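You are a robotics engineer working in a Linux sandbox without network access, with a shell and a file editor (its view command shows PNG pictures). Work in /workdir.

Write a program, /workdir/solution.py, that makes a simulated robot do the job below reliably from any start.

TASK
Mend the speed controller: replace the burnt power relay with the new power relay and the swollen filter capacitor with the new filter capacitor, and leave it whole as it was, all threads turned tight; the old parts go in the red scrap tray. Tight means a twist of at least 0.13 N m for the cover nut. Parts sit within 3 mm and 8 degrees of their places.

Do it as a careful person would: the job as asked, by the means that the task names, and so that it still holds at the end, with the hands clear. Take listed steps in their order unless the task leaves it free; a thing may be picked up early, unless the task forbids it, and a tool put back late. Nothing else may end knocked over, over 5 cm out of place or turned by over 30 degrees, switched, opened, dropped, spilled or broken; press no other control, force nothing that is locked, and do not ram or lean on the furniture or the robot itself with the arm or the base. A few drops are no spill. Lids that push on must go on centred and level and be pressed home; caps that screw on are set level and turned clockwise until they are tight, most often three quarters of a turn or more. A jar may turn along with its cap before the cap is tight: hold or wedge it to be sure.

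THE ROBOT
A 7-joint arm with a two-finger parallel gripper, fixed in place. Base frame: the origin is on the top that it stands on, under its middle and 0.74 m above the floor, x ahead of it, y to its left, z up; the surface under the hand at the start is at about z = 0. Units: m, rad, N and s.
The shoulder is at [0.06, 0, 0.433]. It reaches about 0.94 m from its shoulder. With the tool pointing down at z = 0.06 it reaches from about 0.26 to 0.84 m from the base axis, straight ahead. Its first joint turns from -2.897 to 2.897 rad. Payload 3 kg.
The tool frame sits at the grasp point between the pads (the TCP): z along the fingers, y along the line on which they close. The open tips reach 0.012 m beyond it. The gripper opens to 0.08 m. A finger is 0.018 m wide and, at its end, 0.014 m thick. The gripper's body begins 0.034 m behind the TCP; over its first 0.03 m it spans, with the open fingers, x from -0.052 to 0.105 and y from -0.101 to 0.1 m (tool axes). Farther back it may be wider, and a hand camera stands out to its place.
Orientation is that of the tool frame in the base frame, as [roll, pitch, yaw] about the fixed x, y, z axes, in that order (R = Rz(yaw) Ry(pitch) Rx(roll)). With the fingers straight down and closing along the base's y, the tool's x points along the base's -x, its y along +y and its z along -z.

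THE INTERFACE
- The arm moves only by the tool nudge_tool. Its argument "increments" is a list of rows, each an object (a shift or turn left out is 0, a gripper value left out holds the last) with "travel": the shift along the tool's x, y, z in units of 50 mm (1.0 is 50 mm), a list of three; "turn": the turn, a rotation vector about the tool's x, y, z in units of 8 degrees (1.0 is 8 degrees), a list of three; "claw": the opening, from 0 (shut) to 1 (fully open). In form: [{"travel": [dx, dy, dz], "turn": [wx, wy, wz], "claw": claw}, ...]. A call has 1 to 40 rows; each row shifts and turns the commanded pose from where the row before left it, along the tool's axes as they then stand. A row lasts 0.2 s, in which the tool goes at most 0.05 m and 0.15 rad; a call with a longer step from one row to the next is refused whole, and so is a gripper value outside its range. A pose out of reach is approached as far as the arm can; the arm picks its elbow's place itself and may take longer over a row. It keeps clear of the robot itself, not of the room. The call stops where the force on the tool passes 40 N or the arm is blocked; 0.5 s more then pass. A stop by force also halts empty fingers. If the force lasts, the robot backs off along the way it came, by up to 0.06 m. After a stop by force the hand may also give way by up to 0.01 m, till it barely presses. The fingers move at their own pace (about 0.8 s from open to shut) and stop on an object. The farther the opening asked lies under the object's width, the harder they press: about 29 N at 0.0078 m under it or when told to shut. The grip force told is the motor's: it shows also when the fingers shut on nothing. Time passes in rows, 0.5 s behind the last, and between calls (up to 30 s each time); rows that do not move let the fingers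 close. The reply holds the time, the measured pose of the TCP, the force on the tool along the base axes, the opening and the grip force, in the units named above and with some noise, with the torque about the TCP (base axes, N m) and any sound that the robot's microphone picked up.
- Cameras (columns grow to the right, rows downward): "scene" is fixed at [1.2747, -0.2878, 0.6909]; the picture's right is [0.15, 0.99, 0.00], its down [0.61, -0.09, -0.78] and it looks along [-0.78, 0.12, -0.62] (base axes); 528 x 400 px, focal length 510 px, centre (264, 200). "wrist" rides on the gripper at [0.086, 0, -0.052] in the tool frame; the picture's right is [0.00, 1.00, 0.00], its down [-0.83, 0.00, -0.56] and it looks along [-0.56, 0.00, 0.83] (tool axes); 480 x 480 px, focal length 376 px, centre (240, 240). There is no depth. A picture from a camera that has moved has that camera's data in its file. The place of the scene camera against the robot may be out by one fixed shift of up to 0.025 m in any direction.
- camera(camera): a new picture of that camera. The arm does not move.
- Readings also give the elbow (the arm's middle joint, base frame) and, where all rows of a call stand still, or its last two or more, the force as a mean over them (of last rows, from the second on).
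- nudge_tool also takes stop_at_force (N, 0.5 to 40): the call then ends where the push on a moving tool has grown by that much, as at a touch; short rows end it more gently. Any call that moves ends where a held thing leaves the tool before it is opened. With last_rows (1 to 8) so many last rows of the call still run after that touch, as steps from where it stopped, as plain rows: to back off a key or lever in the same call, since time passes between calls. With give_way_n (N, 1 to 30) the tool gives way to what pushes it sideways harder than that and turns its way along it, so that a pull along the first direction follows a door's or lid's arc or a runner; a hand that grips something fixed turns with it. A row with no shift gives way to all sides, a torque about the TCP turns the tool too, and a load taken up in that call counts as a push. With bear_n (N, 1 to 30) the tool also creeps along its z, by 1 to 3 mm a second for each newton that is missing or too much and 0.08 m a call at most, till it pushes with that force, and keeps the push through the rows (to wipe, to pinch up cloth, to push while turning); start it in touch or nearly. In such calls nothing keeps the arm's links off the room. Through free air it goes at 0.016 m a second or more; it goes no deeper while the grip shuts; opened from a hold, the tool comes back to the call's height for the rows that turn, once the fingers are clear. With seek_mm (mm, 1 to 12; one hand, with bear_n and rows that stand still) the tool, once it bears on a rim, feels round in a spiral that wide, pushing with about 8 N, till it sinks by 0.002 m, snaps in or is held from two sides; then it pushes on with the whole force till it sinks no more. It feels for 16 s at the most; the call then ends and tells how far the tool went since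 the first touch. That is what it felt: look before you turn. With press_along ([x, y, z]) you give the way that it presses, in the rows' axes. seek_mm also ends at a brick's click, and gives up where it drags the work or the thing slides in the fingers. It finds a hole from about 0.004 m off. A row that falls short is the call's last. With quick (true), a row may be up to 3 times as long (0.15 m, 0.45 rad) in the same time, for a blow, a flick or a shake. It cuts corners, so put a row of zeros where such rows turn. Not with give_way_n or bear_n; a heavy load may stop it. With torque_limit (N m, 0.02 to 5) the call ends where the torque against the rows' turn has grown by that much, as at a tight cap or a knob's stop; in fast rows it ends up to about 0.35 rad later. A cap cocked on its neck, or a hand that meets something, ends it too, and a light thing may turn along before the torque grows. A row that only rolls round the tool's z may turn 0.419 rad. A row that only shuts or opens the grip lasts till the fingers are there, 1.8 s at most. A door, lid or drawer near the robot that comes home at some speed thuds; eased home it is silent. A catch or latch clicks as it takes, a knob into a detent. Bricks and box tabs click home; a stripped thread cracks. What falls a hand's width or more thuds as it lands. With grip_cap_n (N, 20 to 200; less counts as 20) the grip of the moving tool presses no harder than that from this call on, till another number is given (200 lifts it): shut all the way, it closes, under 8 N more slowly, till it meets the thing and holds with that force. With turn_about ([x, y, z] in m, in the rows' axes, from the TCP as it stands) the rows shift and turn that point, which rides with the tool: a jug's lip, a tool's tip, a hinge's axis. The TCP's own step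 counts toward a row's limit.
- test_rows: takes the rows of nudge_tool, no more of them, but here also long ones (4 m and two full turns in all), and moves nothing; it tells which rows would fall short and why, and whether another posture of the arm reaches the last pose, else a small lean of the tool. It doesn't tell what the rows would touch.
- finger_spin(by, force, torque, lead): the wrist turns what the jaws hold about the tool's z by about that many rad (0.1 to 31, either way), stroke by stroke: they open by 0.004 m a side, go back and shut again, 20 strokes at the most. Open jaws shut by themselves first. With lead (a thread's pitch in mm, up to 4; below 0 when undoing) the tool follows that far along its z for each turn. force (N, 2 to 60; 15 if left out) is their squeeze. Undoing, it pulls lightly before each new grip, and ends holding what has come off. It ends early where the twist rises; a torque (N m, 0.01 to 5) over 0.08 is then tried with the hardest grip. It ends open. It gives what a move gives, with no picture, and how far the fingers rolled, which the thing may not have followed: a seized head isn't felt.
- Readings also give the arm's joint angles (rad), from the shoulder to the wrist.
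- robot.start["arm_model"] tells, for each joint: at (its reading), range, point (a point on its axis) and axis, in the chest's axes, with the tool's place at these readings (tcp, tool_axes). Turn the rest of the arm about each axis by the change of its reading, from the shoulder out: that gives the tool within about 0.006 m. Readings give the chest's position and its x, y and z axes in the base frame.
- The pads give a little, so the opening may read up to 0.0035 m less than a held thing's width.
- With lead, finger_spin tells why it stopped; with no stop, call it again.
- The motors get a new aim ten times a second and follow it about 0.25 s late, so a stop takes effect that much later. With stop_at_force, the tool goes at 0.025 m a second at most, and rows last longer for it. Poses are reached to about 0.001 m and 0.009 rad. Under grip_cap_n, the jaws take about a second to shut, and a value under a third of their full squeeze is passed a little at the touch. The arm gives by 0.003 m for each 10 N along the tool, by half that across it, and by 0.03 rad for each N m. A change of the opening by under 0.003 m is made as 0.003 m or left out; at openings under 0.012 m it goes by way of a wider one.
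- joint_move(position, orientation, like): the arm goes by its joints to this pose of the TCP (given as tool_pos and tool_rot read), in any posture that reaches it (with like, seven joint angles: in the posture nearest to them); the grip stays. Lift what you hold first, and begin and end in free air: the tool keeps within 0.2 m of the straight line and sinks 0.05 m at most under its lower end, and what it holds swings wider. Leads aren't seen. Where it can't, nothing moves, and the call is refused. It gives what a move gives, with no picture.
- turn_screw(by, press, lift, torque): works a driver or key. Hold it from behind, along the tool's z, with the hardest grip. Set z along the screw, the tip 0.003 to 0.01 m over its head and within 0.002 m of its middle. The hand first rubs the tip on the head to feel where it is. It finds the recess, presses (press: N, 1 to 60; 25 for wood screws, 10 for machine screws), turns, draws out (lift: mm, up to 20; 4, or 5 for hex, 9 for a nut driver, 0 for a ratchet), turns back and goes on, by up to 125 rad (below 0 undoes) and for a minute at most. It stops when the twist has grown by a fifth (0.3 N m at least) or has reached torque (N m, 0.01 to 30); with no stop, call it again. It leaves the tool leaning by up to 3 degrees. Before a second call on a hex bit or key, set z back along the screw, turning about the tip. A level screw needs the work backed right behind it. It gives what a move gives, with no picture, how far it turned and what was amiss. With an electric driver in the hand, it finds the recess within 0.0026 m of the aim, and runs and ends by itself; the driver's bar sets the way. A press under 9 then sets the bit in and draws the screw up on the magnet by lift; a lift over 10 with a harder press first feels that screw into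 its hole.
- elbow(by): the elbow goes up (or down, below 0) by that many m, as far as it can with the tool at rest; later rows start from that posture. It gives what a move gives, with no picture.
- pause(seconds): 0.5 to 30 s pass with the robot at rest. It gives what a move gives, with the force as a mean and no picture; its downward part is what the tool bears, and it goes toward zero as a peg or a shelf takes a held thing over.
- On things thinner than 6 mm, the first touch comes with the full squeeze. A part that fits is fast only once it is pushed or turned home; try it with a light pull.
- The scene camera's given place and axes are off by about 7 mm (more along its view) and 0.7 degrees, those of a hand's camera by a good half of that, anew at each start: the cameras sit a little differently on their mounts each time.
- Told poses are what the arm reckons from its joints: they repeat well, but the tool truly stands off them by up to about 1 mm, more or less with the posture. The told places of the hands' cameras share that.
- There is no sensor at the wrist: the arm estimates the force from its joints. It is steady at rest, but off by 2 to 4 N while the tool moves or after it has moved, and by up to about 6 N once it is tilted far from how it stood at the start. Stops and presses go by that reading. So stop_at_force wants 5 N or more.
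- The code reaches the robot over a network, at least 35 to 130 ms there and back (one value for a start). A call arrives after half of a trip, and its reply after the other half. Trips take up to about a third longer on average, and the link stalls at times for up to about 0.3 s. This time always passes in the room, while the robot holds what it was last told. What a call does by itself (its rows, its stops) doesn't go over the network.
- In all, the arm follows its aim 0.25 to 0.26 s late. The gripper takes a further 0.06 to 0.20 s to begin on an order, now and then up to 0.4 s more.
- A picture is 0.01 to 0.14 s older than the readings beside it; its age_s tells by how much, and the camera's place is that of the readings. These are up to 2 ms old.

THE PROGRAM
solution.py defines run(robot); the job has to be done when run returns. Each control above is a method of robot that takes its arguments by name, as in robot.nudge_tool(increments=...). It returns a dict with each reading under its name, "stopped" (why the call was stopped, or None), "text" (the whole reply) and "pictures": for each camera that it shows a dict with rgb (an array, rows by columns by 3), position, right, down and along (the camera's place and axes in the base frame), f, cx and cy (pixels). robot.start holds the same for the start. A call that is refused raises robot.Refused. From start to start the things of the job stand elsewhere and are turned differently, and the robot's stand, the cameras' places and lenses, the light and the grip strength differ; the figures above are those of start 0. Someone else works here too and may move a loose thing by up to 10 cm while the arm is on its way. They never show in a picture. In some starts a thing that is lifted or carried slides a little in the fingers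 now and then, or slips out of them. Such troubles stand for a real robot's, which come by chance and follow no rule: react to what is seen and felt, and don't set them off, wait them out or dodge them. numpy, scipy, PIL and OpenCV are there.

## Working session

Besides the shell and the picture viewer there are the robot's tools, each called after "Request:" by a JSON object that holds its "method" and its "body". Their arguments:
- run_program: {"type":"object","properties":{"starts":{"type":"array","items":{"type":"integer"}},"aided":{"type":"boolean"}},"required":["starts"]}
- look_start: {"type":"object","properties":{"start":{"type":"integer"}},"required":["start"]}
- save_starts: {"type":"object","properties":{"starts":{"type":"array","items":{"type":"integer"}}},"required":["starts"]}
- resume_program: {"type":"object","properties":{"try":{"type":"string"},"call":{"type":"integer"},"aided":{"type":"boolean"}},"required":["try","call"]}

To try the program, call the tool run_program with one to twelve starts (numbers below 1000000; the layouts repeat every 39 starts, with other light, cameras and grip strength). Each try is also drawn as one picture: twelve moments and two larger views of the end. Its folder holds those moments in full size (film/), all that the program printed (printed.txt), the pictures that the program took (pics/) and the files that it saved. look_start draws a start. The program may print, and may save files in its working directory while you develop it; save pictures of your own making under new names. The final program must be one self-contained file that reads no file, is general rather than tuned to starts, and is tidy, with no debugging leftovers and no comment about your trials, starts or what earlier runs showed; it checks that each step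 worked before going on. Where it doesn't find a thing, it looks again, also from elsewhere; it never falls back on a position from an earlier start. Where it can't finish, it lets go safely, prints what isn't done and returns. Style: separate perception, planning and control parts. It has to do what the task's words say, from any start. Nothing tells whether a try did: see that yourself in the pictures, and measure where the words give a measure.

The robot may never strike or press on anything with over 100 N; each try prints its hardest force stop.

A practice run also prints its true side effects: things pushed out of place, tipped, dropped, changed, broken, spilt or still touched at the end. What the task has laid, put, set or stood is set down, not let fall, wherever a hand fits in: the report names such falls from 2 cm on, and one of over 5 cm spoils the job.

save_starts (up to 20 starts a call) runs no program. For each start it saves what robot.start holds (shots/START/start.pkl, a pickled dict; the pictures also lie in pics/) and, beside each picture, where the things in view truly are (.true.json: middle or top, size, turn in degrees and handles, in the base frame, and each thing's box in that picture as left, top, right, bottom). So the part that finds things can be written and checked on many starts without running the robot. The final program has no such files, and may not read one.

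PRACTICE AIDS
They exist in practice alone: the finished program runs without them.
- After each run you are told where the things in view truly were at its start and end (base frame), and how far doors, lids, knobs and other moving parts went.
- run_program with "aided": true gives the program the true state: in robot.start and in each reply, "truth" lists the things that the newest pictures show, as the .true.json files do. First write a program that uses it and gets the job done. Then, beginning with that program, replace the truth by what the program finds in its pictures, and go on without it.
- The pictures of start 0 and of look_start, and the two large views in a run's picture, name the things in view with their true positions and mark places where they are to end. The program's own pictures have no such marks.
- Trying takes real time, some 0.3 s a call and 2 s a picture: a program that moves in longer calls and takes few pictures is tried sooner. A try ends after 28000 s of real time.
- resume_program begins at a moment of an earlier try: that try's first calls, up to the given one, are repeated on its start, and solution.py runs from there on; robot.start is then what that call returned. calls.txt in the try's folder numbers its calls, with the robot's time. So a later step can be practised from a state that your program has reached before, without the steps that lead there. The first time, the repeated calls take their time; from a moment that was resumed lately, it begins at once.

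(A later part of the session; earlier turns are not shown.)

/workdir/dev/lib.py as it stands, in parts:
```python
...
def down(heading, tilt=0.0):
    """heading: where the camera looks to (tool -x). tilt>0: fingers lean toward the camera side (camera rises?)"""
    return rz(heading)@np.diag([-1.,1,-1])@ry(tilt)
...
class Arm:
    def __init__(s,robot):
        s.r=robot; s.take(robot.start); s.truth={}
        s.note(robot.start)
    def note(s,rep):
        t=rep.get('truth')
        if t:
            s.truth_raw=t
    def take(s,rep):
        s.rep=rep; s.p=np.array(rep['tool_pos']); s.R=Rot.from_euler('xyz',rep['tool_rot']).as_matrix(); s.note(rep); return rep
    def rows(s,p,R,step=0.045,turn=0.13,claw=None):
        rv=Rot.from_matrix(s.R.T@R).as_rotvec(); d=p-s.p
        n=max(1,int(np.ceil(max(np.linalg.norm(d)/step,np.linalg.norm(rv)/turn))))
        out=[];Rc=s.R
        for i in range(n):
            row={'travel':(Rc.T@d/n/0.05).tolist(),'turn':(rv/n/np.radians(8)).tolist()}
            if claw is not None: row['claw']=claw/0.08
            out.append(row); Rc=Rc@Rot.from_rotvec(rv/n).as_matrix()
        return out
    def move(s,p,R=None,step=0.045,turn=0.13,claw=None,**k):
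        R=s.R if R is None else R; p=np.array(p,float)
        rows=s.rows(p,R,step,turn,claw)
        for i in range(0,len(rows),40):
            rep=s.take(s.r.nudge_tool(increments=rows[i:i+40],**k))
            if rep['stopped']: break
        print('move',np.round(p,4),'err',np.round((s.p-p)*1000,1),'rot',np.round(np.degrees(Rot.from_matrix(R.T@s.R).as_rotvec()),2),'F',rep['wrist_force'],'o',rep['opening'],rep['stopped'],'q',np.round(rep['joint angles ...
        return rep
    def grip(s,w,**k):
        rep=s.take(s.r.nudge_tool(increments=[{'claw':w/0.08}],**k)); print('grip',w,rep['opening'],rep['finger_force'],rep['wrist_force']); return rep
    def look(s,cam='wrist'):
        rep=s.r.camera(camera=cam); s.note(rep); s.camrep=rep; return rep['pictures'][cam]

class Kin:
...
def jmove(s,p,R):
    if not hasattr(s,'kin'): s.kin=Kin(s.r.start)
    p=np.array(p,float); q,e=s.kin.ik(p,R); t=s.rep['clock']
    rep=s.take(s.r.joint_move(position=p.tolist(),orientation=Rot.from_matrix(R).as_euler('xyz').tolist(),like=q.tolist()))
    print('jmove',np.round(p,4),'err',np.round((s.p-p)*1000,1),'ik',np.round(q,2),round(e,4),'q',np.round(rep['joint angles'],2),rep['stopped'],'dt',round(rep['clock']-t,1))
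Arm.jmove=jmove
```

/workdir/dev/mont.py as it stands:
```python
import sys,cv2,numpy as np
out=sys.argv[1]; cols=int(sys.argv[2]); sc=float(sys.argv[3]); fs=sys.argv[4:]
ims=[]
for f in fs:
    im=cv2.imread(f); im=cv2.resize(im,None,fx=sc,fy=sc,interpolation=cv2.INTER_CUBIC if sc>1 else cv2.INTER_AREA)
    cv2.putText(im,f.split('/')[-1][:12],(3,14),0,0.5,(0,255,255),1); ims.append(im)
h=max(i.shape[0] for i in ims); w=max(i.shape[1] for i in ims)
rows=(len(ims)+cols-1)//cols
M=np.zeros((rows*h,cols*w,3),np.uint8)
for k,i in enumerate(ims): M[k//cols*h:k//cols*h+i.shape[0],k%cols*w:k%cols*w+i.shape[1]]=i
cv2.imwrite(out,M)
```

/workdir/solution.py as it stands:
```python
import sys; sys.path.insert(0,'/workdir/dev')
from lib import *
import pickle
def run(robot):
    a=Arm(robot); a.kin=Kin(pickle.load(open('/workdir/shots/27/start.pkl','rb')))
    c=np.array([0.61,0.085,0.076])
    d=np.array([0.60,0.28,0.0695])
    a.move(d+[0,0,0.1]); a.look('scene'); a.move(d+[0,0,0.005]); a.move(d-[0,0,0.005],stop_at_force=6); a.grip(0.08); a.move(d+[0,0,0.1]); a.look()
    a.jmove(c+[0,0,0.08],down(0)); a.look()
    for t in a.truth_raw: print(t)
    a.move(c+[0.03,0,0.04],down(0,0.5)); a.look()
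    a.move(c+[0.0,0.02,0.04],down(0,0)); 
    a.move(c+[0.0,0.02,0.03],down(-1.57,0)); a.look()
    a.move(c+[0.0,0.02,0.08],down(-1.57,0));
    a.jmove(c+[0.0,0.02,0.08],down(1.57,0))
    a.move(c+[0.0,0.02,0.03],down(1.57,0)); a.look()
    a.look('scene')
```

View /workdir/tmp/m.png

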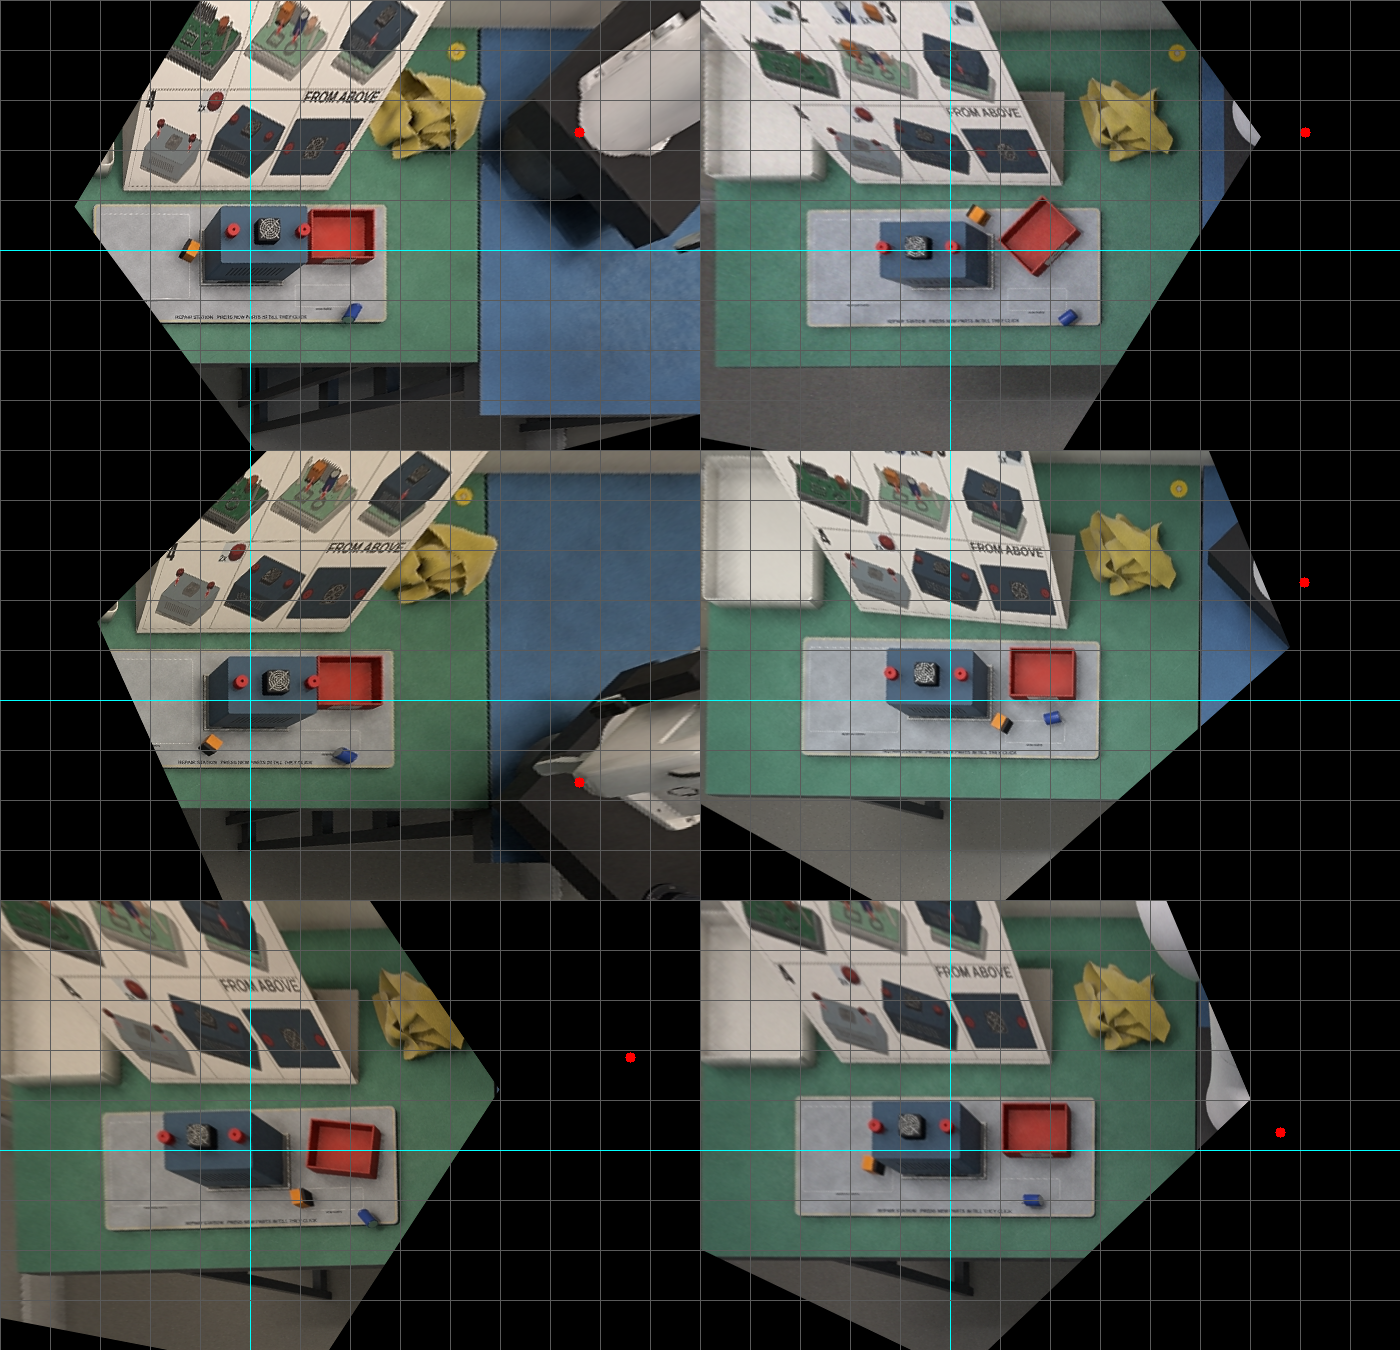

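```bash
cd /workdir; python3 - <<'E'
s=open('solution.py').read()
s=s.replace("d=np.array([0.60,0.28,0.0695])\n    a.move(d+[0,0,0.1]);","d=np.array([0.61-0.375,0.085+0.12,0.0695])\n    a.move(a.p+[0,0,0.03]); a.jmove(d+[0,0,0.13],down(np.pi/2));")
open('solution.py','w').write(s)
E
```

```text
(no output)
```

Request:
{"method": "resume_program", "body": {"try": "007_start27", "call": 45, "aided": true}}

```text
start 27: the program ran to its end; ended at 396 s after 20 calls; force stops 0; side effects: none; picture: runs/008_start27/film.png
truly, at the start (base frame, m): vented cover middle [0.61, 0.085, 0.055], turned 180.0 degrees; cover nut middle [0.674, 0.085, 0.083], turned -180.0 degrees; cover nut middle [0.546, 0.085, 0.083], turned -180.0 degrees; new power relay middle [0.734, 0.107, 0.018], turned 67.0 degrees; new filter capacitor middle [0.426, 0.166, 0.019], turned -108.0 degrees; red scrap tray top [0.42, 0.05, 0.012], turned 0.0 degrees; speed controller base middle [0.61, 0.085, 0.045], turned 180.0 degrees; repair jig middle [0.61, 0.095, 0.006], turned 180.0 degrees; scrap tray middle [0.42, 0.05, 0.019], turned 180.0 degrees
truly, at the end (base frame, m): vented cover middle [0.235, 0.205, 0.035], turned -90.0 degrees; new power relay middle [0.749, 0.044, 0.018], turned 64.0 degrees; new filter capacitor middle [0.425, 0.168, 0.019], turned 126.0 degrees; burnt power relay middle [0.633, 0.105, 0.046], turned -180.0 degrees; swollen filter capacitor middle [0.583, 0.105, 0.049], turned -180.0 degrees; speed controller base middle [0.609, 0.085, 0.045], turned -180.0 degrees; repair jig middle [0.61, 0.095, 0.006], turned -180.0 degrees; scrap tray middle [0.42, 0.05, 0.019], turned -180.0 degrees; speed controller leaflet middle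 [0.595, -0.214, 0.133], turned 178.0 degrees
07], 'yaw': -90.0, 'tilt': 0, 'foot_top_z': [0.0, 0.071]}
{'name': 'cover nut', 'centre': [0.45, 0.05, 0.019], 'size': [0.022, 0.022, 0.013], 'yaw': -5.0, 'tilt': 0, 'foot_top_z': [0.012, 0.025]}
{'name': 'cover nut', 'centre': [0.4, 0.05, 0.019], 'size': [0.022, 0.022, 0.013], 'yaw': -22.0, 'tilt': 0, 'foot_top_z': [0.012, 0.025]}
{'name': 'new power relay', 'centre': [0.749, 0.044, 0.018], 'size': [0.028, 0.02, 0.028], 'yaw': 64.0, 'tilt': 90, 'foot_top_z': [0.008, 0.028]}
{'name': 'new filter capacitor', 'centre': [0.425, 0.168, 0.019], 'size': [0.022, 0.022, 0.03], 'yaw': 126.0, 'tilt': 90, 'foot_top_z': [0.006, 0.032]}
{'name': 'burnt power relay', 'centre': [0.633, 0.105, 0.046], 'size': [0.028, 0.02, 0.028], 'yaw': -180.0, 'tilt': 0, 'foot_top_z': [0.032, 0.06]}
{'name': 'swollen filter capacitor', 'centre': [0.583, 0.105, 0.049], 'size': [0.022, 0.022, 0.033], 'yaw': -180.0, 'tilt': 0, 'foot_top_z': [0.032, 0.065]}
{'name': 'red scrap tray', 'top': [0.42, 0.05, 0.012], 'size': [0.118, 0.088], 'yaw': 0.0}
{'name': 'speed controller base', 'centre': [0.609, 0.085, 0.045], 'size': [0.16, 0.104, 0.074], 'yaw': -180.0, 'tilt': 0, 'foot_top_z': [0.008, 0.083]}
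{'name': 'repair jig', 'centre': [0.61, 0.095, 0.006], 'size': [0.6, 0.24, 0.012], 'yaw': -180.0, 'tilt': 0, 'foot_top_z': [0.0, 0.012]}
{'name': 'scrap tray', 'centre': [0.42, 0.05, 0.019], 'size': [0.126, 0.096, 0.022], 'yaw': -180.0, 'tilt': 0, 'foot_top_z': [0.008, 0.03]}
{'name': 'speed controller leaflet', 'centre': [0.595, -0.214, 0.133], 'size': [0.42, 0.193, 0.265], 'yaw': 178.0, 'tilt': 0, 'foot_top_z': [0.0, 0.265]}
move [0.64  0.085 0.116] err [-0.2 -0.2  0.5] rot [ 0.01  0.23 -0.18] F [-1.6, 0.2, -1.0] o 0.0798 None q [0.09 0.86 0.04 1.56 0.03 1.22 0.11]
move [0.61  0.105 0.116] err [-0.4  0.3 -0.6] rot [ 0.15 -0.29  0.03] F [0.9, -1.0, -0.4] o 0.0798 None q [ 0.18  0.61  0.01  2.14 -0.02  0.39  0.21]
move [0.61  0.105 0.106] err [0.3 0.9 0.4] rot [0.03 0.29 0.03] F [0.1, -0.1, -0.9] o 0.0798 None q [ 0.5   0.66 -0.27  2.11  0.43  0.42  1.46]
move [0.61  0.105 0.156] err [-0.6 -0.5  0.4] rot [ 0.09 -0.29 -0.14] F [0.5, 1.5, -1.7] o 0.0798 None q [ 0.56  0.54 -0.34  2.16  0.36  0.5   1.51]
jmove [0.61  0.105 0.156] err [ 0.5 -0.   0.4] ik [ 0.19  0.51  0.    2.17  0.    0.47 -1.38] 0.0 q [ 0.17  0.51  0.02  2.17 -0.03  0.46 -1.36] None dt 4.6
move [0.61  0.105 0.106] err [ 0.2  0.1 -0.3] rot [0.09 0.11 0.14] F [0.3, 1.0, -1.8] o 0.0798 None q [ 0.16  0.63  0.02  2.13 -0.04  0.38 -1.35]
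```

```bash
cd /workdir; d=$(ls -d runs/* | tail -1); echo $d; ls $d/pics | grep png | tr '\n' ' '; python3 dev/mont.py tmp/m.png 3 1.3 $(ls $d/pics/*.png | tail -n 6)
```

```text
runs/008_start27
057_scene.png 062_wrist.png 064_wrist.png 066_wrist.png 069_wrist.png 074_wrist.png 075_scene.png 
```

View /workdir/tmp/m.png

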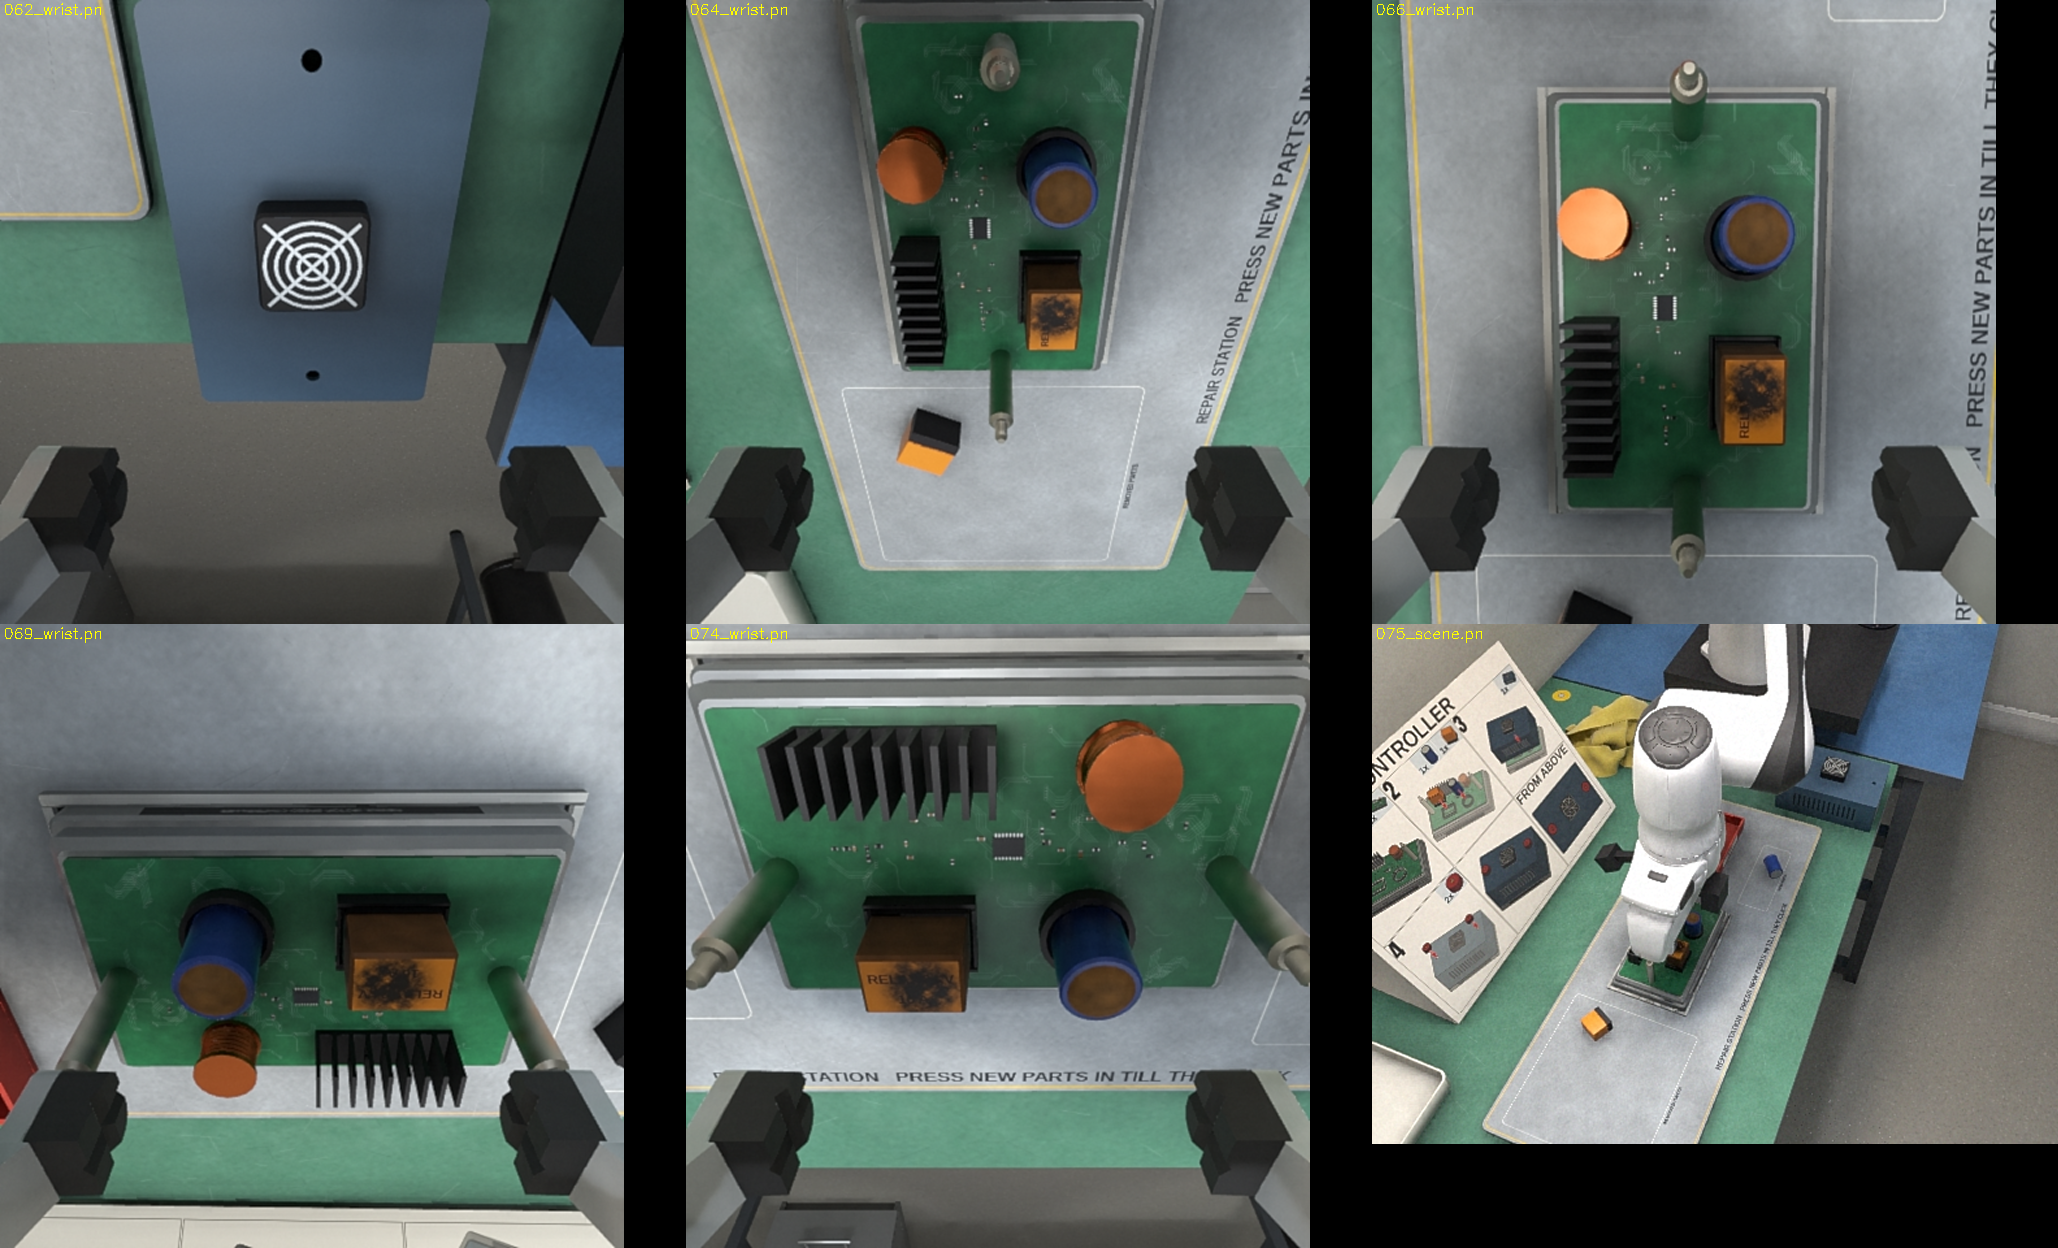

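```bash
cd /workdir; cat > solution.py <<'E'
import sys; sys.path.insert(0,'/workdir/dev')
from lib import *
import pickle
def run(robot):
    a=Arm(robot)
    sc=robot.start['pictures']['scene']; print(sc['position'],sc['along'])
    a.jmove([0.55,0.085,0.25],down(0))
    p0=np.array([0.55,0.085,0.25]); cmd=p0.copy(); R=down(0)
    def step(d,extra=0):
        nonlocal cmd
        d=np.array(d)/1000; cmd=cmd+d
        r=a.take(robot.nudge_tool(increments=[{'travel':(R.T@d/0.05).tolist()}]+[{}]*extra))
        print(np.round(d*1000,1),'meas-cmd',np.round((a.p-cmd)*1000,1),np.round(np.degrees(Rot.from_matrix(R.T@a.R).as_rotvec()),2),r['clock'],r['wrist_force'])
    for d in [[0,0,0],[0,0,0],[0,0,-30],[0,0,0],[0,0,0],[20,0,0],[0,0,0],[0,20,0],[0,0,0],[0,0.5,0],[0,0.5,0],[0,-0.5,0],[0,-0.5,0],[0,-0.5,0],[0,-0.5,0],[0.5,0,0],[0.5,0,0],[-0.5,0,0],[-0.5,0,0],[0,0,-10],[0,0,-10],[0,0,-10],[0,0,0]]: step(d)
    for d in [[0,0,-10],[10,0,0],[0,-10,0],[0,0,10]]: step(d,5)
    p=sc['position']+sc['along']*0.55; p[2]-=0.05; print(p)
    L=sc['along']; 
    out=[]
    for Rr in [np.array([sc['right'],np.cross(sc['down'],sc['right']),sc['down']]).T, np.array([-L,np.cross(sc['down'],-L),sc['down']]).T,np.array([L,np.cross(sc['down'],L),sc['down']]).T,np.array([-sc['right'],np.cross(sc['down'],-sc['right']),sc['down']]).T]:
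        Rr=Rot.from_matrix(Rr).as_matrix()
        try:
            a.jmove(sc['position']+L*0.6+sc['down']*0.08,Rr); out.append((a.p,a.R,a.look('scene')))
        except robot.Refused as e: print(e)
    pickle.dump(out,open('/workdir/tmp/hand.pkl','wb'))
E
```

```text
(no output)
```

Request:
{"method": "run_program", "body": {"starts": [27]}}

```text
start 27: the program ran to its end; ended at 43 s after 36 calls; force stops 0; side effects: none; picture: runs/009_start27/film.png
truly, at the start (base frame, m): vented cover middle [0.61, 0.085, 0.055], turned 180.0 degrees; cover nut middle [0.674, 0.085, 0.083], turned -180.0 degrees; cover nut middle [0.546, 0.085, 0.083], turned -180.0 degrees; new power relay middle [0.734, 0.107, 0.018], turned 67.0 degrees; new filter capacitor middle [0.426, 0.166, 0.019], turned -108.0 degrees; red scrap tray top [0.42, 0.05, 0.012], turned 0.0 degrees; speed controller base middle [0.61, 0.085, 0.045], turned 180.0 degrees; repair jig middle [0.61, 0.095, 0.006], turned 180.0 degrees; scrap tray middle [0.42, 0.05, 0.019], turned 180.0 degrees
truly, at the end (base frame, m): vented cover middle [0.61, 0.085, 0.055], turned 180.0 degrees; cover nut middle [0.674, 0.085, 0.083], turned -180.0 degrees; cover nut middle [0.546, 0.085, 0.083], turned -180.0 degrees; new power relay middle [0.734, 0.107, 0.018], turned 67.0 degrees; new filter capacitor middle [0.426, 0.166, 0.019], turned -108.0 degrees; speed controller base middle [0.61, 0.085, 0.045], turned 180.0 degrees; repair jig middle [0.61, 0.095, 0.006], turned 180.0 degrees; scrap tray middle [0.42, 0.05, 0.019], turned 180.0 degrees
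  0.] meas-cmd [-0.1 -0.3  0.3] [ 0.03  0.06 -0.03] 5.8 [0.7, -0.1, -1.5]
[0. 0. 0.] meas-cmd [-0.  -0.1  0.1] [ 0.03 -0.   -0.03] 6.5 [0.3, 0.2, -1.4]
[ 0. 20.  0.] meas-cmd [-0.   0.2 -0.2] [ 0.15 -0.   -0.03] 7.3 [0.6, -0.3, -1.8]
[0. 0. 0.] meas-cmd [-0.1 -0.  -0.1] [ 0.03 -0.   -0.03] 8.0 [0.7, -0.6, -1.8]
[0.  0.5 0. ] meas-cmd [-0.1 -0.5 -0.1] [ 0.03 -0.   -0.03] 8.8 [0.7, -0.6, -1.7]
[0.  0.5 0. ] meas-cmd [-0.4 -0.1  0. ] [ 0.03 -0.   -0.03] 9.5 [1.2, -0.2, -1.8]
[ 0.  -0.5  0. ] meas-cmd [-0.4  0.4  0.1] [ 0.03 -0.   -0.03] 10.2 [1.2, -0.2, -1.9]
[ 0.  -0.5  0. ] meas-cmd [-0.1 -0.1 -0.1] [ 0.03 -0.   -0.03] 11.0 [1.3, -1.0, -2.2]
[ 0.  -0.5  0. ] meas-cmd [-0.1  0.4 -0.1] [ 0.03 -0.   -0.03] 11.7 [1.4, -1.0, -2.2]
[ 0.  -0.5  0. ] meas-cmd [ 0.2 -0.  -0.2] [ 0.03 -0.   -0.03] 12.5 [1.8, -0.3, -1.7]
[0.5 0.  0. ] meas-cmd [-0.3  0.1 -0.2] [ 0.03 -0.   -0.03] 13.5 [1.8, -0.3, -1.9]
[0.5 0.  0. ] meas-cmd [-0.8  0.1 -0.2] [ 0.03 -0.   -0.03] 14.2 [1.9, -0.4, -1.7]
[-0.5  0.   0. ] meas-cmd [-0.3  0.1 -0.2] [ 0.03 -0.   -0.03] 14.9 [1.7, -0.4, -1.9]
[-0.5  0.   0. ] meas-cmd [ 0.2  0.1 -0.2] [ 0.03 -0.   -0.03] 15.7 [1.7, -0.4, -1.8]
[  0.   0. -10.] meas-cmd [-0.6 -0.5  0.1] [ 0.03 -0.   -0.03] 16.4 [0.4, -0.9, -1.3]
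[  0.   0. -10.] meas-cmd [-0.2 -0.3 -0.4] [ 0.03 -0.   -0.03] 17.2 [0.3, -0.9, -0.3]
[  0.   0. -10.] meas-cmd [-0.  -0.  -0.1] [ 0.03 -0.   -0.03] 17.9 [-0.2, 1.1, -0.2]
[0. 0. 0.] meas-cmd [-0.1 -0.   0.2] [ 0.03 -0.   -0.03] 18.7 [-0.1, 1.1, -0.2]
[  0.   0. -10.] meas-cmd [ 0.2 -0.2  0.3] [ 0.03 -0.   -0.03] 20.4 [0.4, -0.4, 0.1]
[10.  0.  0.] meas-cmd [-0.3  0.4  0.4] [ 0.03 -0.   -0.03] 22.2 [0.9, 0.1, -0.2]
[  0. -10.   0.] meas-cmd [-0.1 -0.1  0.1] [ 0.03 -0.   -0.03] 23.9 [-1.7, -0.4, -1.3]
[ 0.  0. 10.] meas-cmd [-0.3 -0.1  0.1] [ 0.03 -0.   -0.03] 25.6 [-0.8, -0.6, -0.7]
[0.718295 0.192635 0.2928  ]
jmove [0.7472 0.2042 0.2537] err [ 0.  -0.3 -0.5] ik [ 0.2   0.68  0.03  2.01 -0.25 -0.45  1.69] 0.0 q [ 0.2   0.69  0.04  2.01 -0.24 -0.46  1.67] None dt 2.8
jmove [0.7472 0.2042 0.2537] err [ 0.   0.3 -0.4] ik [ 0.2   0.68  0.03  2.01 -0.25 -0.45 -3.03] 0.0 q [ 0.24  0.69 -0.03  2.01 -0.3  -0.46 -2.96] None dt 7.0
jmove [0.7472 0.2042 0.2537] err [ 0.4 -0.1 -0.3] ik [ 0.2   0.68  0.03  2.01 -0.25 -0.45  0.12] 0.0 q [ 0.2   0.69  0.04  2.01 -0.25 -0.46  0.11] None dt 4.9
jmove [0.7472 0.2042 0.2537] err [ 0.1  0.  -0.5] ik [ 0.2   0.68  0.03  2.01 -0.25 -0.45 -1.45] 0.0 q [ 0.22  0.68  0.01  2.01 -0.26 -0.46 -1.44] None dt 2.9
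```

```bash
cd /workdir; cat > dev/hand.py <<'E'
import pickle,numpy as np,cv2
def proj(c,P):
    d=P-c['position']; z=d@c['along']
    return np.stack([c['cx']+c['f']*(d@c['right'])/z,c['cy']+c['f']*(d@c['down'])/z],-1)
ims=[]
for k,(p,R,c) in enumerate(pickle.load(open('tmp/hand.pkl','rb'))):
    ax=0 if k in (0,3) else 1
    U,V=np.meshgrid(np.arange(-0.15,0.15,0.0005),np.arange(-0.25,0.03,0.0005))
    P=p+U[...,None]*R[:,ax]+V[...,None]*R[:,2]
    uv=proj(c,P).astype(np.float32)
    im=cv2.remap(c['rgb'][:,:,::-1],uv[...,0],uv[...,1],cv2.INTER_CUBIC)
    for x in range(0,600,100): cv2.line(im,(x,0),(x,560),(255,255,0) if x==300 else (0,120,120),1)
    for y in range(0,560,100): cv2.line(im,(0,y),(600,y),(255,255,0) if y==500 else (0,120,120),1)
    ims.append(im)
cv2.imwrite('tmp/m.png',np.vstack([np.hstack([ims[0],ims[3]]),np.hstack(ims[1:3])]))
E
python3 dev/hand.py
```

```text
(no output)
```

View /workdir/tmp/m.png

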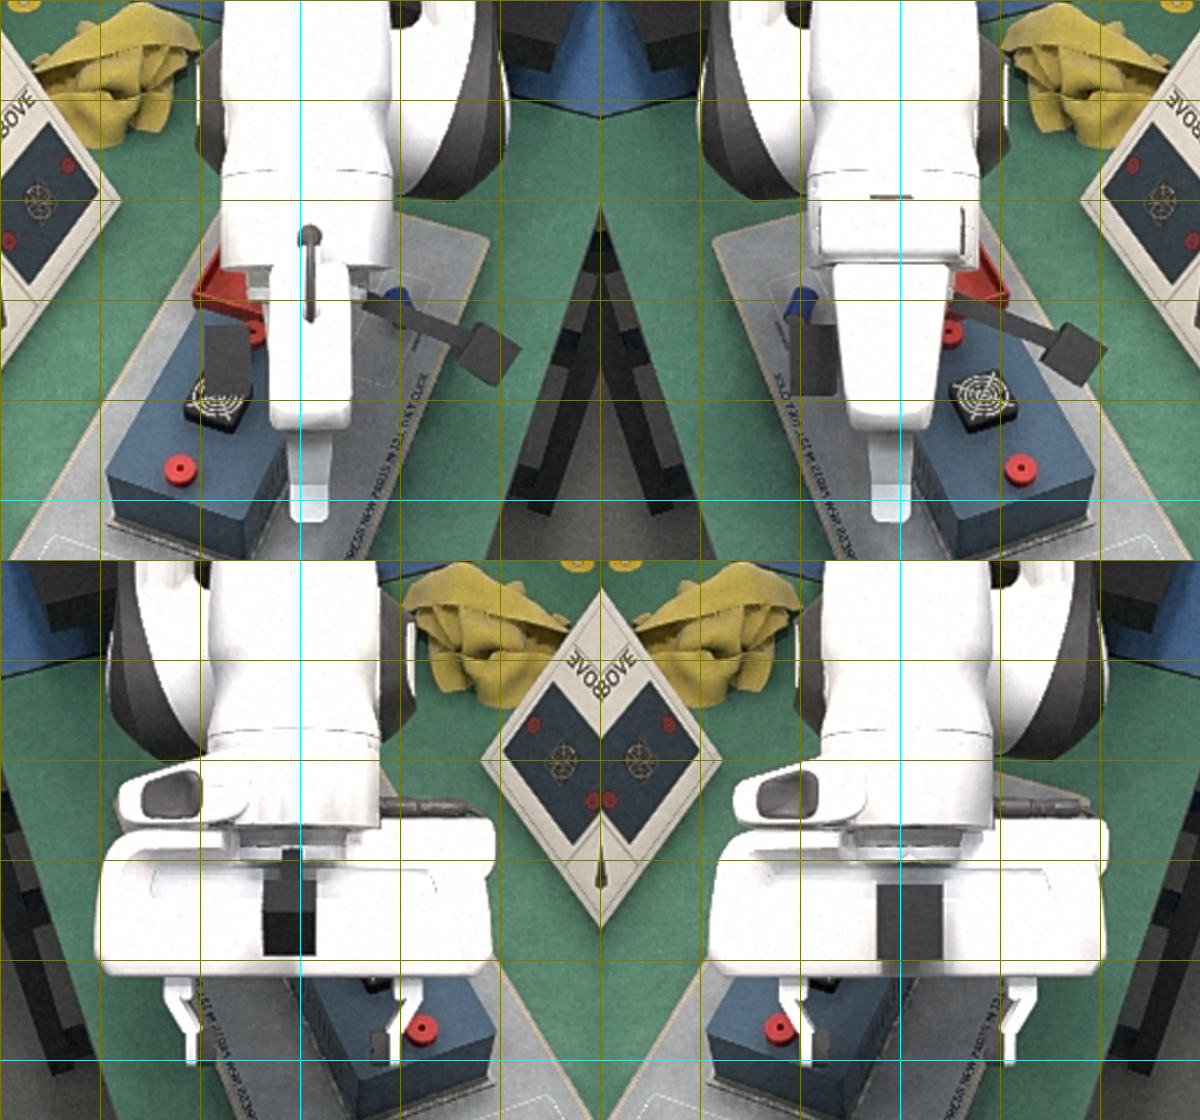

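```bash
cd /workdir; tail -22 runs/008_start27/calls.txt | tr '\n' ';'; python3 - <<'E'
s=open('dev/lib.py').read()
s=s.replace("s.r=robot; s.take(robot.start); s.truth={}","s.r=robot; s.take(robot.start); s.truth={}; s.sync()")
s=s.replace("    def note(s,rep):","    def sync(s): s.cp,s.cR=s.p.copy(),s.R.copy()\n    def note(s,rep):")
s=s.replace("rv=Rot.from_matrix(s.R.T@R).as_rotvec(); d=p-s.p","rv=Rot.from_matrix(s.cR.T@R).as_rotvec(); d=p-s.cp").replace("out=[];Rc=s.R","out=[];Rc=s.cR")
s=s.replace("R=s.R if R is None","R=s.cR if R is None")
s=s.replace("            if rep['stopped']: break\n","            if rep['stopped']: break\n        s.cp,s.cR=p,R\n        if rep['stopped'] or 'bear_n' in k: s.sync()\n")
s=s.replace("rep['stopped'],'q',np.round(rep['joint angles'],2))\n        return rep","rep['stopped'],extra(rep))\n        return rep")
s=s.replace("    print('jmove',np.round(p,4),'err',np.round((s.p-p)*1000,1),'ik',np.round(q,2),round(e,4),'q',np.round(rep['joint angles'],2),rep['stopped'],'dt',round(rep['clock']-t,1))","    s.cp,s.cR=p,R\n    if rep['stopped'] or e>0.002: print('jmove',p,e,rep['stopped'])")
s+='''
def extra(rep):
    return {k:v for k,v in rep.items() if k not in ('stopped','text','clock','tool_pos','tool_rot','wrist_force','ft_torque','opening','finger_force','joint angles','elbow',"joints allow a turn about the tool's z of",'chest position','chest axes','truth','pictures')} or ''
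def tr(a,name,cam='wrist'):
    a.look(cam)
    print('   T',[ (t['name'],t.get('centre'),t.get('yaw'),t.get('tilt')) for t in a.truth_raw if name in t['name']])
def resumed(robot,n=27):
    a=Arm(robot); a.kin=Kin(pickle.load(open(f'/workdir/shots/{n}/start.pkl','rb'))); return a
'''
open('dev/lib.py','w').write(s)
E
cat > solution.py <<'E'
import sys; sys.path.insert(0,'/workdir/dev')
from lib import *
def run(robot):
    a=resumed(robot)
    rel=np.array([0.6334,0.105,0.055]); up=np.array([0,0,1.])
    a.move(a.p+0.05*up); a.jmove(rel+0.07*up,down(0)); a.move(rel+0.03*up,claw=0.036); a.look()
    a.move(rel); a.grip(0); a.look()
    for i in range(8): a.move(rel+0.002*(i+1)*up)
    tr(a,'burnt')
    a.move(rel+0.04*up); a.look()
    a.move(rel+0.012*up); 
    for i in range(9): a.move(rel+(0.01-0.002*i)*up)
    tr(a,'burnt')
    a.move(rel+0.06*up,step=0.01)
    a.jmove(rel+0.07*up,down(np.pi)); a.move(rel+0.012*up); 
    for i in range(9): a.move(rel+(0.01-0.002*i)*up)
    tr(a,'burnt')
E
```

```text
44 368.2 s camera;45 369.7 s nudge_tool;46 370.4 s nudge_tool;47 374.2 s joint_move;48 374.2 s camera;49 375.9 s nudge_tool;50 376.6 s nudge_tool;51 377.8 s nudge_tool;52 379.3 s nudge_tool;53 379.4 s camera;54 382.8 s joint_move;55 382.8 s camera;56 384.2 s nudge_tool;57 384.2 s camera;58 385.8 s nudge_tool;59 388.9 s nudge_tool;60 388.9 s camera;61 389.9 s nudge_tool;62 394.5 s joint_move;63 395.4 s nudge_tool;64 395.5 s camera;65 395.5 s camera;
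```

Request:
{"method": "resume_program", "body": {"try": "008_start27", "call": 64, "aided": true}}

```text
start 27: the program ran to its end; ended at 432 s after 42 calls; force stops 0; side effects: mend old relay is still touched; picture: runs/010_start27/film.png
truly, at the start (base frame, m): vented cover middle [0.61, 0.085, 0.055], turned 180.0 degrees; cover nut middle [0.674, 0.085, 0.083], turned -180.0 degrees; cover nut middle [0.546, 0.085, 0.083], turned -180.0 degrees; new power relay middle [0.734, 0.107, 0.018], turned 67.0 degrees; new filter capacitor middle [0.426, 0.166, 0.019], turned -108.0 degrees; red scrap tray top [0.42, 0.05, 0.012], turned 0.0 degrees; speed controller base middle [0.61, 0.085, 0.045], turned 180.0 degrees; repair jig middle [0.61, 0.095, 0.006], turned 180.0 degrees; scrap tray middle [0.42, 0.05, 0.019], turned 180.0 degrees
truly, at the end (base frame, m): vented cover middle [0.235, 0.205, 0.035], turned -90.0 degrees; new power relay middle [0.749, 0.044, 0.018], turned 64.0 degrees; new filter capacitor middle [0.425, 0.168, 0.019], turned 126.0 degrees; burnt power relay middle [0.634, 0.105, 0.047], turned 0.0 degrees; swollen filter capacitor middle [0.584, 0.105, 0.049], turned 180.0 degrees; speed controller base middle [0.61, 0.085, 0.045], turned 180.0 degrees; repair jig middle [0.61, 0.095, 0.006], turned -180.0 degrees; scrap tray middle [0.42, 0.05, 0.019], turned -180.0 degrees; speed controller leaflet middle [0.595, -0.214, 0.133], turned 178.0 degrees
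 -2.8] o 0.0194 None 
   T [('burnt power relay', [0.633, 0.105, 0.062], 180.0, 0)]
move [0.6334 0.105  0.095 ] err [-0.5  0.  -0.3] rot [0.03 0.   0.09] F [0.9, 0.0, -1.5] o 0.0194 None 
move [0.6334 0.105  0.067 ] err [ 0.1 -0.1  0.1] rot [0.03 0.   0.09] F [0.5, -0.1, -0.3] o 0.0194 None 
move [0.6334 0.105  0.065 ] err [ 0.   0.  -0.1] rot [0.03 0.11 0.09] F [0.7, 0.1, -0.7] o 0.0194 None 
move [0.6334 0.105  0.063 ] err [ 0.1  0.  -0.4] rot [0.03 0.11 0.09] F [0.7, -0.3, -0.3] o 0.0194 None 
move [0.6334 0.105  0.061 ] err [0.1 0.1 0.1] rot [0.03 0.11 0.09] F [1.1, 0.6, -0.5] o 0.0194 None 
move [0.6334 0.105  0.059 ] err [0.1 0.1 0.1] rot [0.03 0.11 0.09] F [0.8, 0.0, -0.2] o 0.0194 None 
move [0.6334 0.105  0.057 ] err [ 0.1  0.2 -0.2] rot [0.03 0.11 0.09] F [1.0, 0.7, -0.7] o 0.0194 None 
move [0.6334 0.105  0.055 ] err [0.3 0.  1.2] rot [0.03 0.   0.09] F [0.6, 0.2, 2.4] o 0.0194 None 
move [0.6334 0.105  0.053 ] err [0.5 0.  3.1] rot [ 0.03 -0.   -0.02] F [-1.9, -0.2, 6.7] o 0.0194 None 
move [0.6334 0.105  0.051 ] err [0.5 0.1 5. ] rot [0.03 0.11 0.09] F [-4.8, -0.8, 12.0] o 0.0194 None 
move [0.6334 0.105  0.049 ] err [0.5 0.1 6.9] rot [-0.09 -0.11 -0.02] F [-4.5, -0.5, 15.8] o 0.0194 None 
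   T [('burnt power relay', [0.634, 0.105, 0.047], 180.0, 0)]
move [0.6334 0.105  0.115 ] err [0.5 0.4 0. ] rot [ 0.03  0.11 -0.02] F [2.1, -1.2, -2.2] o 0.0194 None 
move [0.6334 0.105  0.067 ] err [ 0.6 -0.3  0.4] rot [-0.21  0.11 -0.11] F [0.5, 0.9, -1.2] o 0.0194 None 
move [0.6334 0.105  0.065 ] err [ 0.3 -0.1  0.1] rot [-0.21  0.   -0.11] F [0.9, 0.6, -1.1] o 0.0194 None 
move [0.6334 0.105  0.063 ] err [0.2 0.  0.4] rot [-0.21  0.   -0.11] F [0.6, 0.8, -1.2] o 0.0194 None 
move [0.6334 0.105  0.061 ] err [ 0.1 -0.2 -0.4] rot [-0.21  0.   -0.11] F [0.7, 0.4, -0.9] o 0.0194 None 
move [0.6334 0.105  0.059 ] err [0.6 0.1 0.3] rot [-0.21  0.11 -0.11] F [0.3, 1.4, 0.3] o 0.0194 None 
move [0.6334 0.105  0.057 ] err [0.5 0.2 0.2] rot [-0.21  0.   -0.11] F [-0.4, 1.3, -1.8] o 0.0194 None 
move [0.6334 0.105  0.055 ] err [0.4 0.3 1.3] rot [-0.21  0.11 -0.11] F [-0.5, 1.5, 0.8] o 0.0194 None 
move [0.6334 0.105  0.053 ] err [0.4 0.4 3.3] rot [-0.21  0.   -0.11] F [-3.0, 0.9, 5.6] o 0.0194 None 
move [0.6334 0.105  0.051 ] err [0.4 0.4 5.2] rot [-0.21  0.   -0.  ] F [-5.2, 0.6, 10.3] o 0.0194 None 
move [0.6334 0.105  0.049 ] err [0.4 0.4 7.1] rot [-0.21  0.11  0.  ] F [-5.1, 0.7, 14.2] o 0.0194 None 
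   T [('burnt power relay', [0.634, 0.105, 0.047], 0.0, 0)]
```

```bash
cd /workdir; d=$(ls -d runs/* | tail -1); head -22 $d/printed.txt | cut -c1-200
```

```text
move [0.61   0.105  0.1556] err [-0.6 -0.2  0.1] rot [0. 0. 0.] F [0.1, 1.0, -2.5] o 0.0798 None 
move [0.6334 0.105  0.085 ] err [ 0.3 -0.7  0.2] rot [-0.21 -0.11  0.09] F [1.0, -0.6, -1.6] o 0.0357 None 
move [0.6334 0.105  0.055 ] err [-0.2  0.  -0.6] rot [-0.21 -0.11  0.09] F [1.6, 0.0, -1.3] o 0.0357 None 
grip 0 0.0194 25.0 [1.5, 1.4, -1.3]
move [0.6334 0.105  0.057 ] err [-0.1  0.4 -0.4] rot [-0.21 -0.11  0.09] F [0.2, 0.1, -1.4] o 0.0194 None {'heard': 'pop'}
move [0.6334 0.105  0.059 ] err [-0.2  0.3 -0.3] rot [-0.21 -0.11  0.09] F [0.1, 1.0, -2.1] o 0.0194 None 
move [0.6334 0.105  0.061 ] err [ 0.   0.3 -0.4] rot [-0.21 -0.11  0.09] F [0.0, 1.9, -2.3] o 0.0194 None 
move [0.6334 0.105  0.063 ] err [-0.2  0.3 -0.1] rot [-0.21 -0.11  0.09] F [-0.3, 2.4, -2.2] o 0.0194 None 
move [0.6334 0.105  0.065 ] err [-0.2  0.3 -0.3] rot [-0.21 -0.11  0.09] F [-0.1, 1.8, -2.5] o 0.0194 None 
move [0.6334 0.105  0.067 ] err [-0.3  0.4 -0.1] rot [-0.21 -0.11  0.09] F [1.2, 1.2, -2.0] o 0.0194 None 
move [0.6334 0.105  0.069 ] err [-0.1  0.3 -0.2] rot [-0.21 -0.11  0.09] F [0.9, 0.6, -2.9] o 0.0194 None 
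move [0.6334 0.105  0.071 ] err [-0.1  0.4 -0.4] rot [-0.21 -0.11  0.09] F [1.4, 1.0, -2.8] o 0.0194 None 
   T [('burnt power relay', [0.633, 0.105, 0.062], 180.0, 0)]
move [0.6334 0.105  0.095 ] err [-0.5  0.  -0.3] rot [0.03 0.   0.09] F [0.9, 0.0, -1.5] o 0.0194 None 
move [0.6334 0.105  0.067 ] err [ 0.1 -0.1  0.1] rot [0.03 0.   0.09] F [0.5, -0.1, -0.3] o 0.0194 None 
move [0.6334 0.105  0.065 ] err [ 0.   0.  -0.1] rot [0.03 0.11 0.09] F [0.7, 0.1, -0.7] o 0.0194 None 
move [0.6334 0.105  0.063 ] err [ 0.1  0.  -0.4] rot [0.03 0.11 0.09] F [0.7, -0.3, -0.3] o 0.0194 None 
move [0.6334 0.105  0.061 ] err [0.1 0.1 0.1] rot [0.03 0.11 0.09] F [1.1, 0.6, -0.5] o 0.0194 None 
move [0.6334 0.105  0.059 ] err [0.1 0.1 0.1] rot [0.03 0.11 0.09] F [0.8, 0.0, -0.2] o 0.0194 None 
move [0.6334 0.105  0.057 ] err [ 0.1  0.2 -0.2] rot [0.03 0.11 0.09] F [1.0, 0.7, -0.7] o 0.0194 None 
move [0.6334 0.105  0.055 ] err [0.3 0.  1.2] rot [0.03 0.   0.09] F [0.6, 0.2, 2.4] o 0.0194 None 
move [0.6334 0.105  0.053 ] err [0.5 0.  3.1] rot [ 0.03 -0.   -0.02] F [-1.9, -0.2, 6.7] o 0.0194 None 
```

```bash
cd /workdir; cat > solution.py <<'E'
import sys; sys.path.insert(0,'/workdir/dev')
from lib import *
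up=np.array([0,0,1.]); D=np.radians
def run(robot):
    a=resumed(robot)
    a.move(a.p+0.05*up)
    for p,d in (([0.6334,0.105,0.055],[0.39,0.022,0.036]),([0.5834,0.105,0.056],[0.425,0.024,0.037])):
        p=np.array(p); d=np.array(d)
        a.jmove(p+0.07*up,down(0)); a.move(p+0.03*up,claw=0.036)
        a.move(p); a.grip(0); a.move(p+0.08*up,step=0.02)
        a.jmove(d+0.1*up,down(-np.pi/2)); a.move(d+0.005*up); a.move(d-0.005*up,stop_at_force=5); a.grip(0.03); a.move(d+0.1*up)
    a.jmove([0.61,0.105,0.10],down(0)); a.grip(0.08); a.look()
    p=np.array([0.749,0.044,0.023]); R=down(D(154))
    a.move(a.p+0.05*up); a.jmove(p+0.12*up,R); a.move(p+0.05*up); tr(a,'new p'); a.move(p,claw=0.05); a.grip(0); a.look(); a.move(p+0.12*up)
    w=np.array([0.52,0.185,0.023]); R=down(D(-90))
    a.jmove(w+0.12*up,R); a.move(w+0.004*up); a.move(w-0.004*up,stop_at_force=5); a.grip(0.05); a.move(w+0.04*up); tr(a,'new p')
    R=down(D(-90),D(-30)); a.move(w+0.05*up,R); a.look(); a.move(w+0.001*up,R); a.grip(0); a.look(); a.move(w+0.12*up)
    R=down(D(90),D(55)); a.jmove(w+0.12*up,R); w=np.array([0.52,0.19,0.03])
    a.move(w+0.006*up); a.look('scene'); a.move(w-0.01*up,stop_at_force=5); tr(a,'new p','scene'); a.grip(0.05); a.move(a.p+0.1*up);tr(a,'new p')
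    a.jmove(w+0.06*up,down(0)); tr(a,'new p')
E
```

```text
(no output)
```

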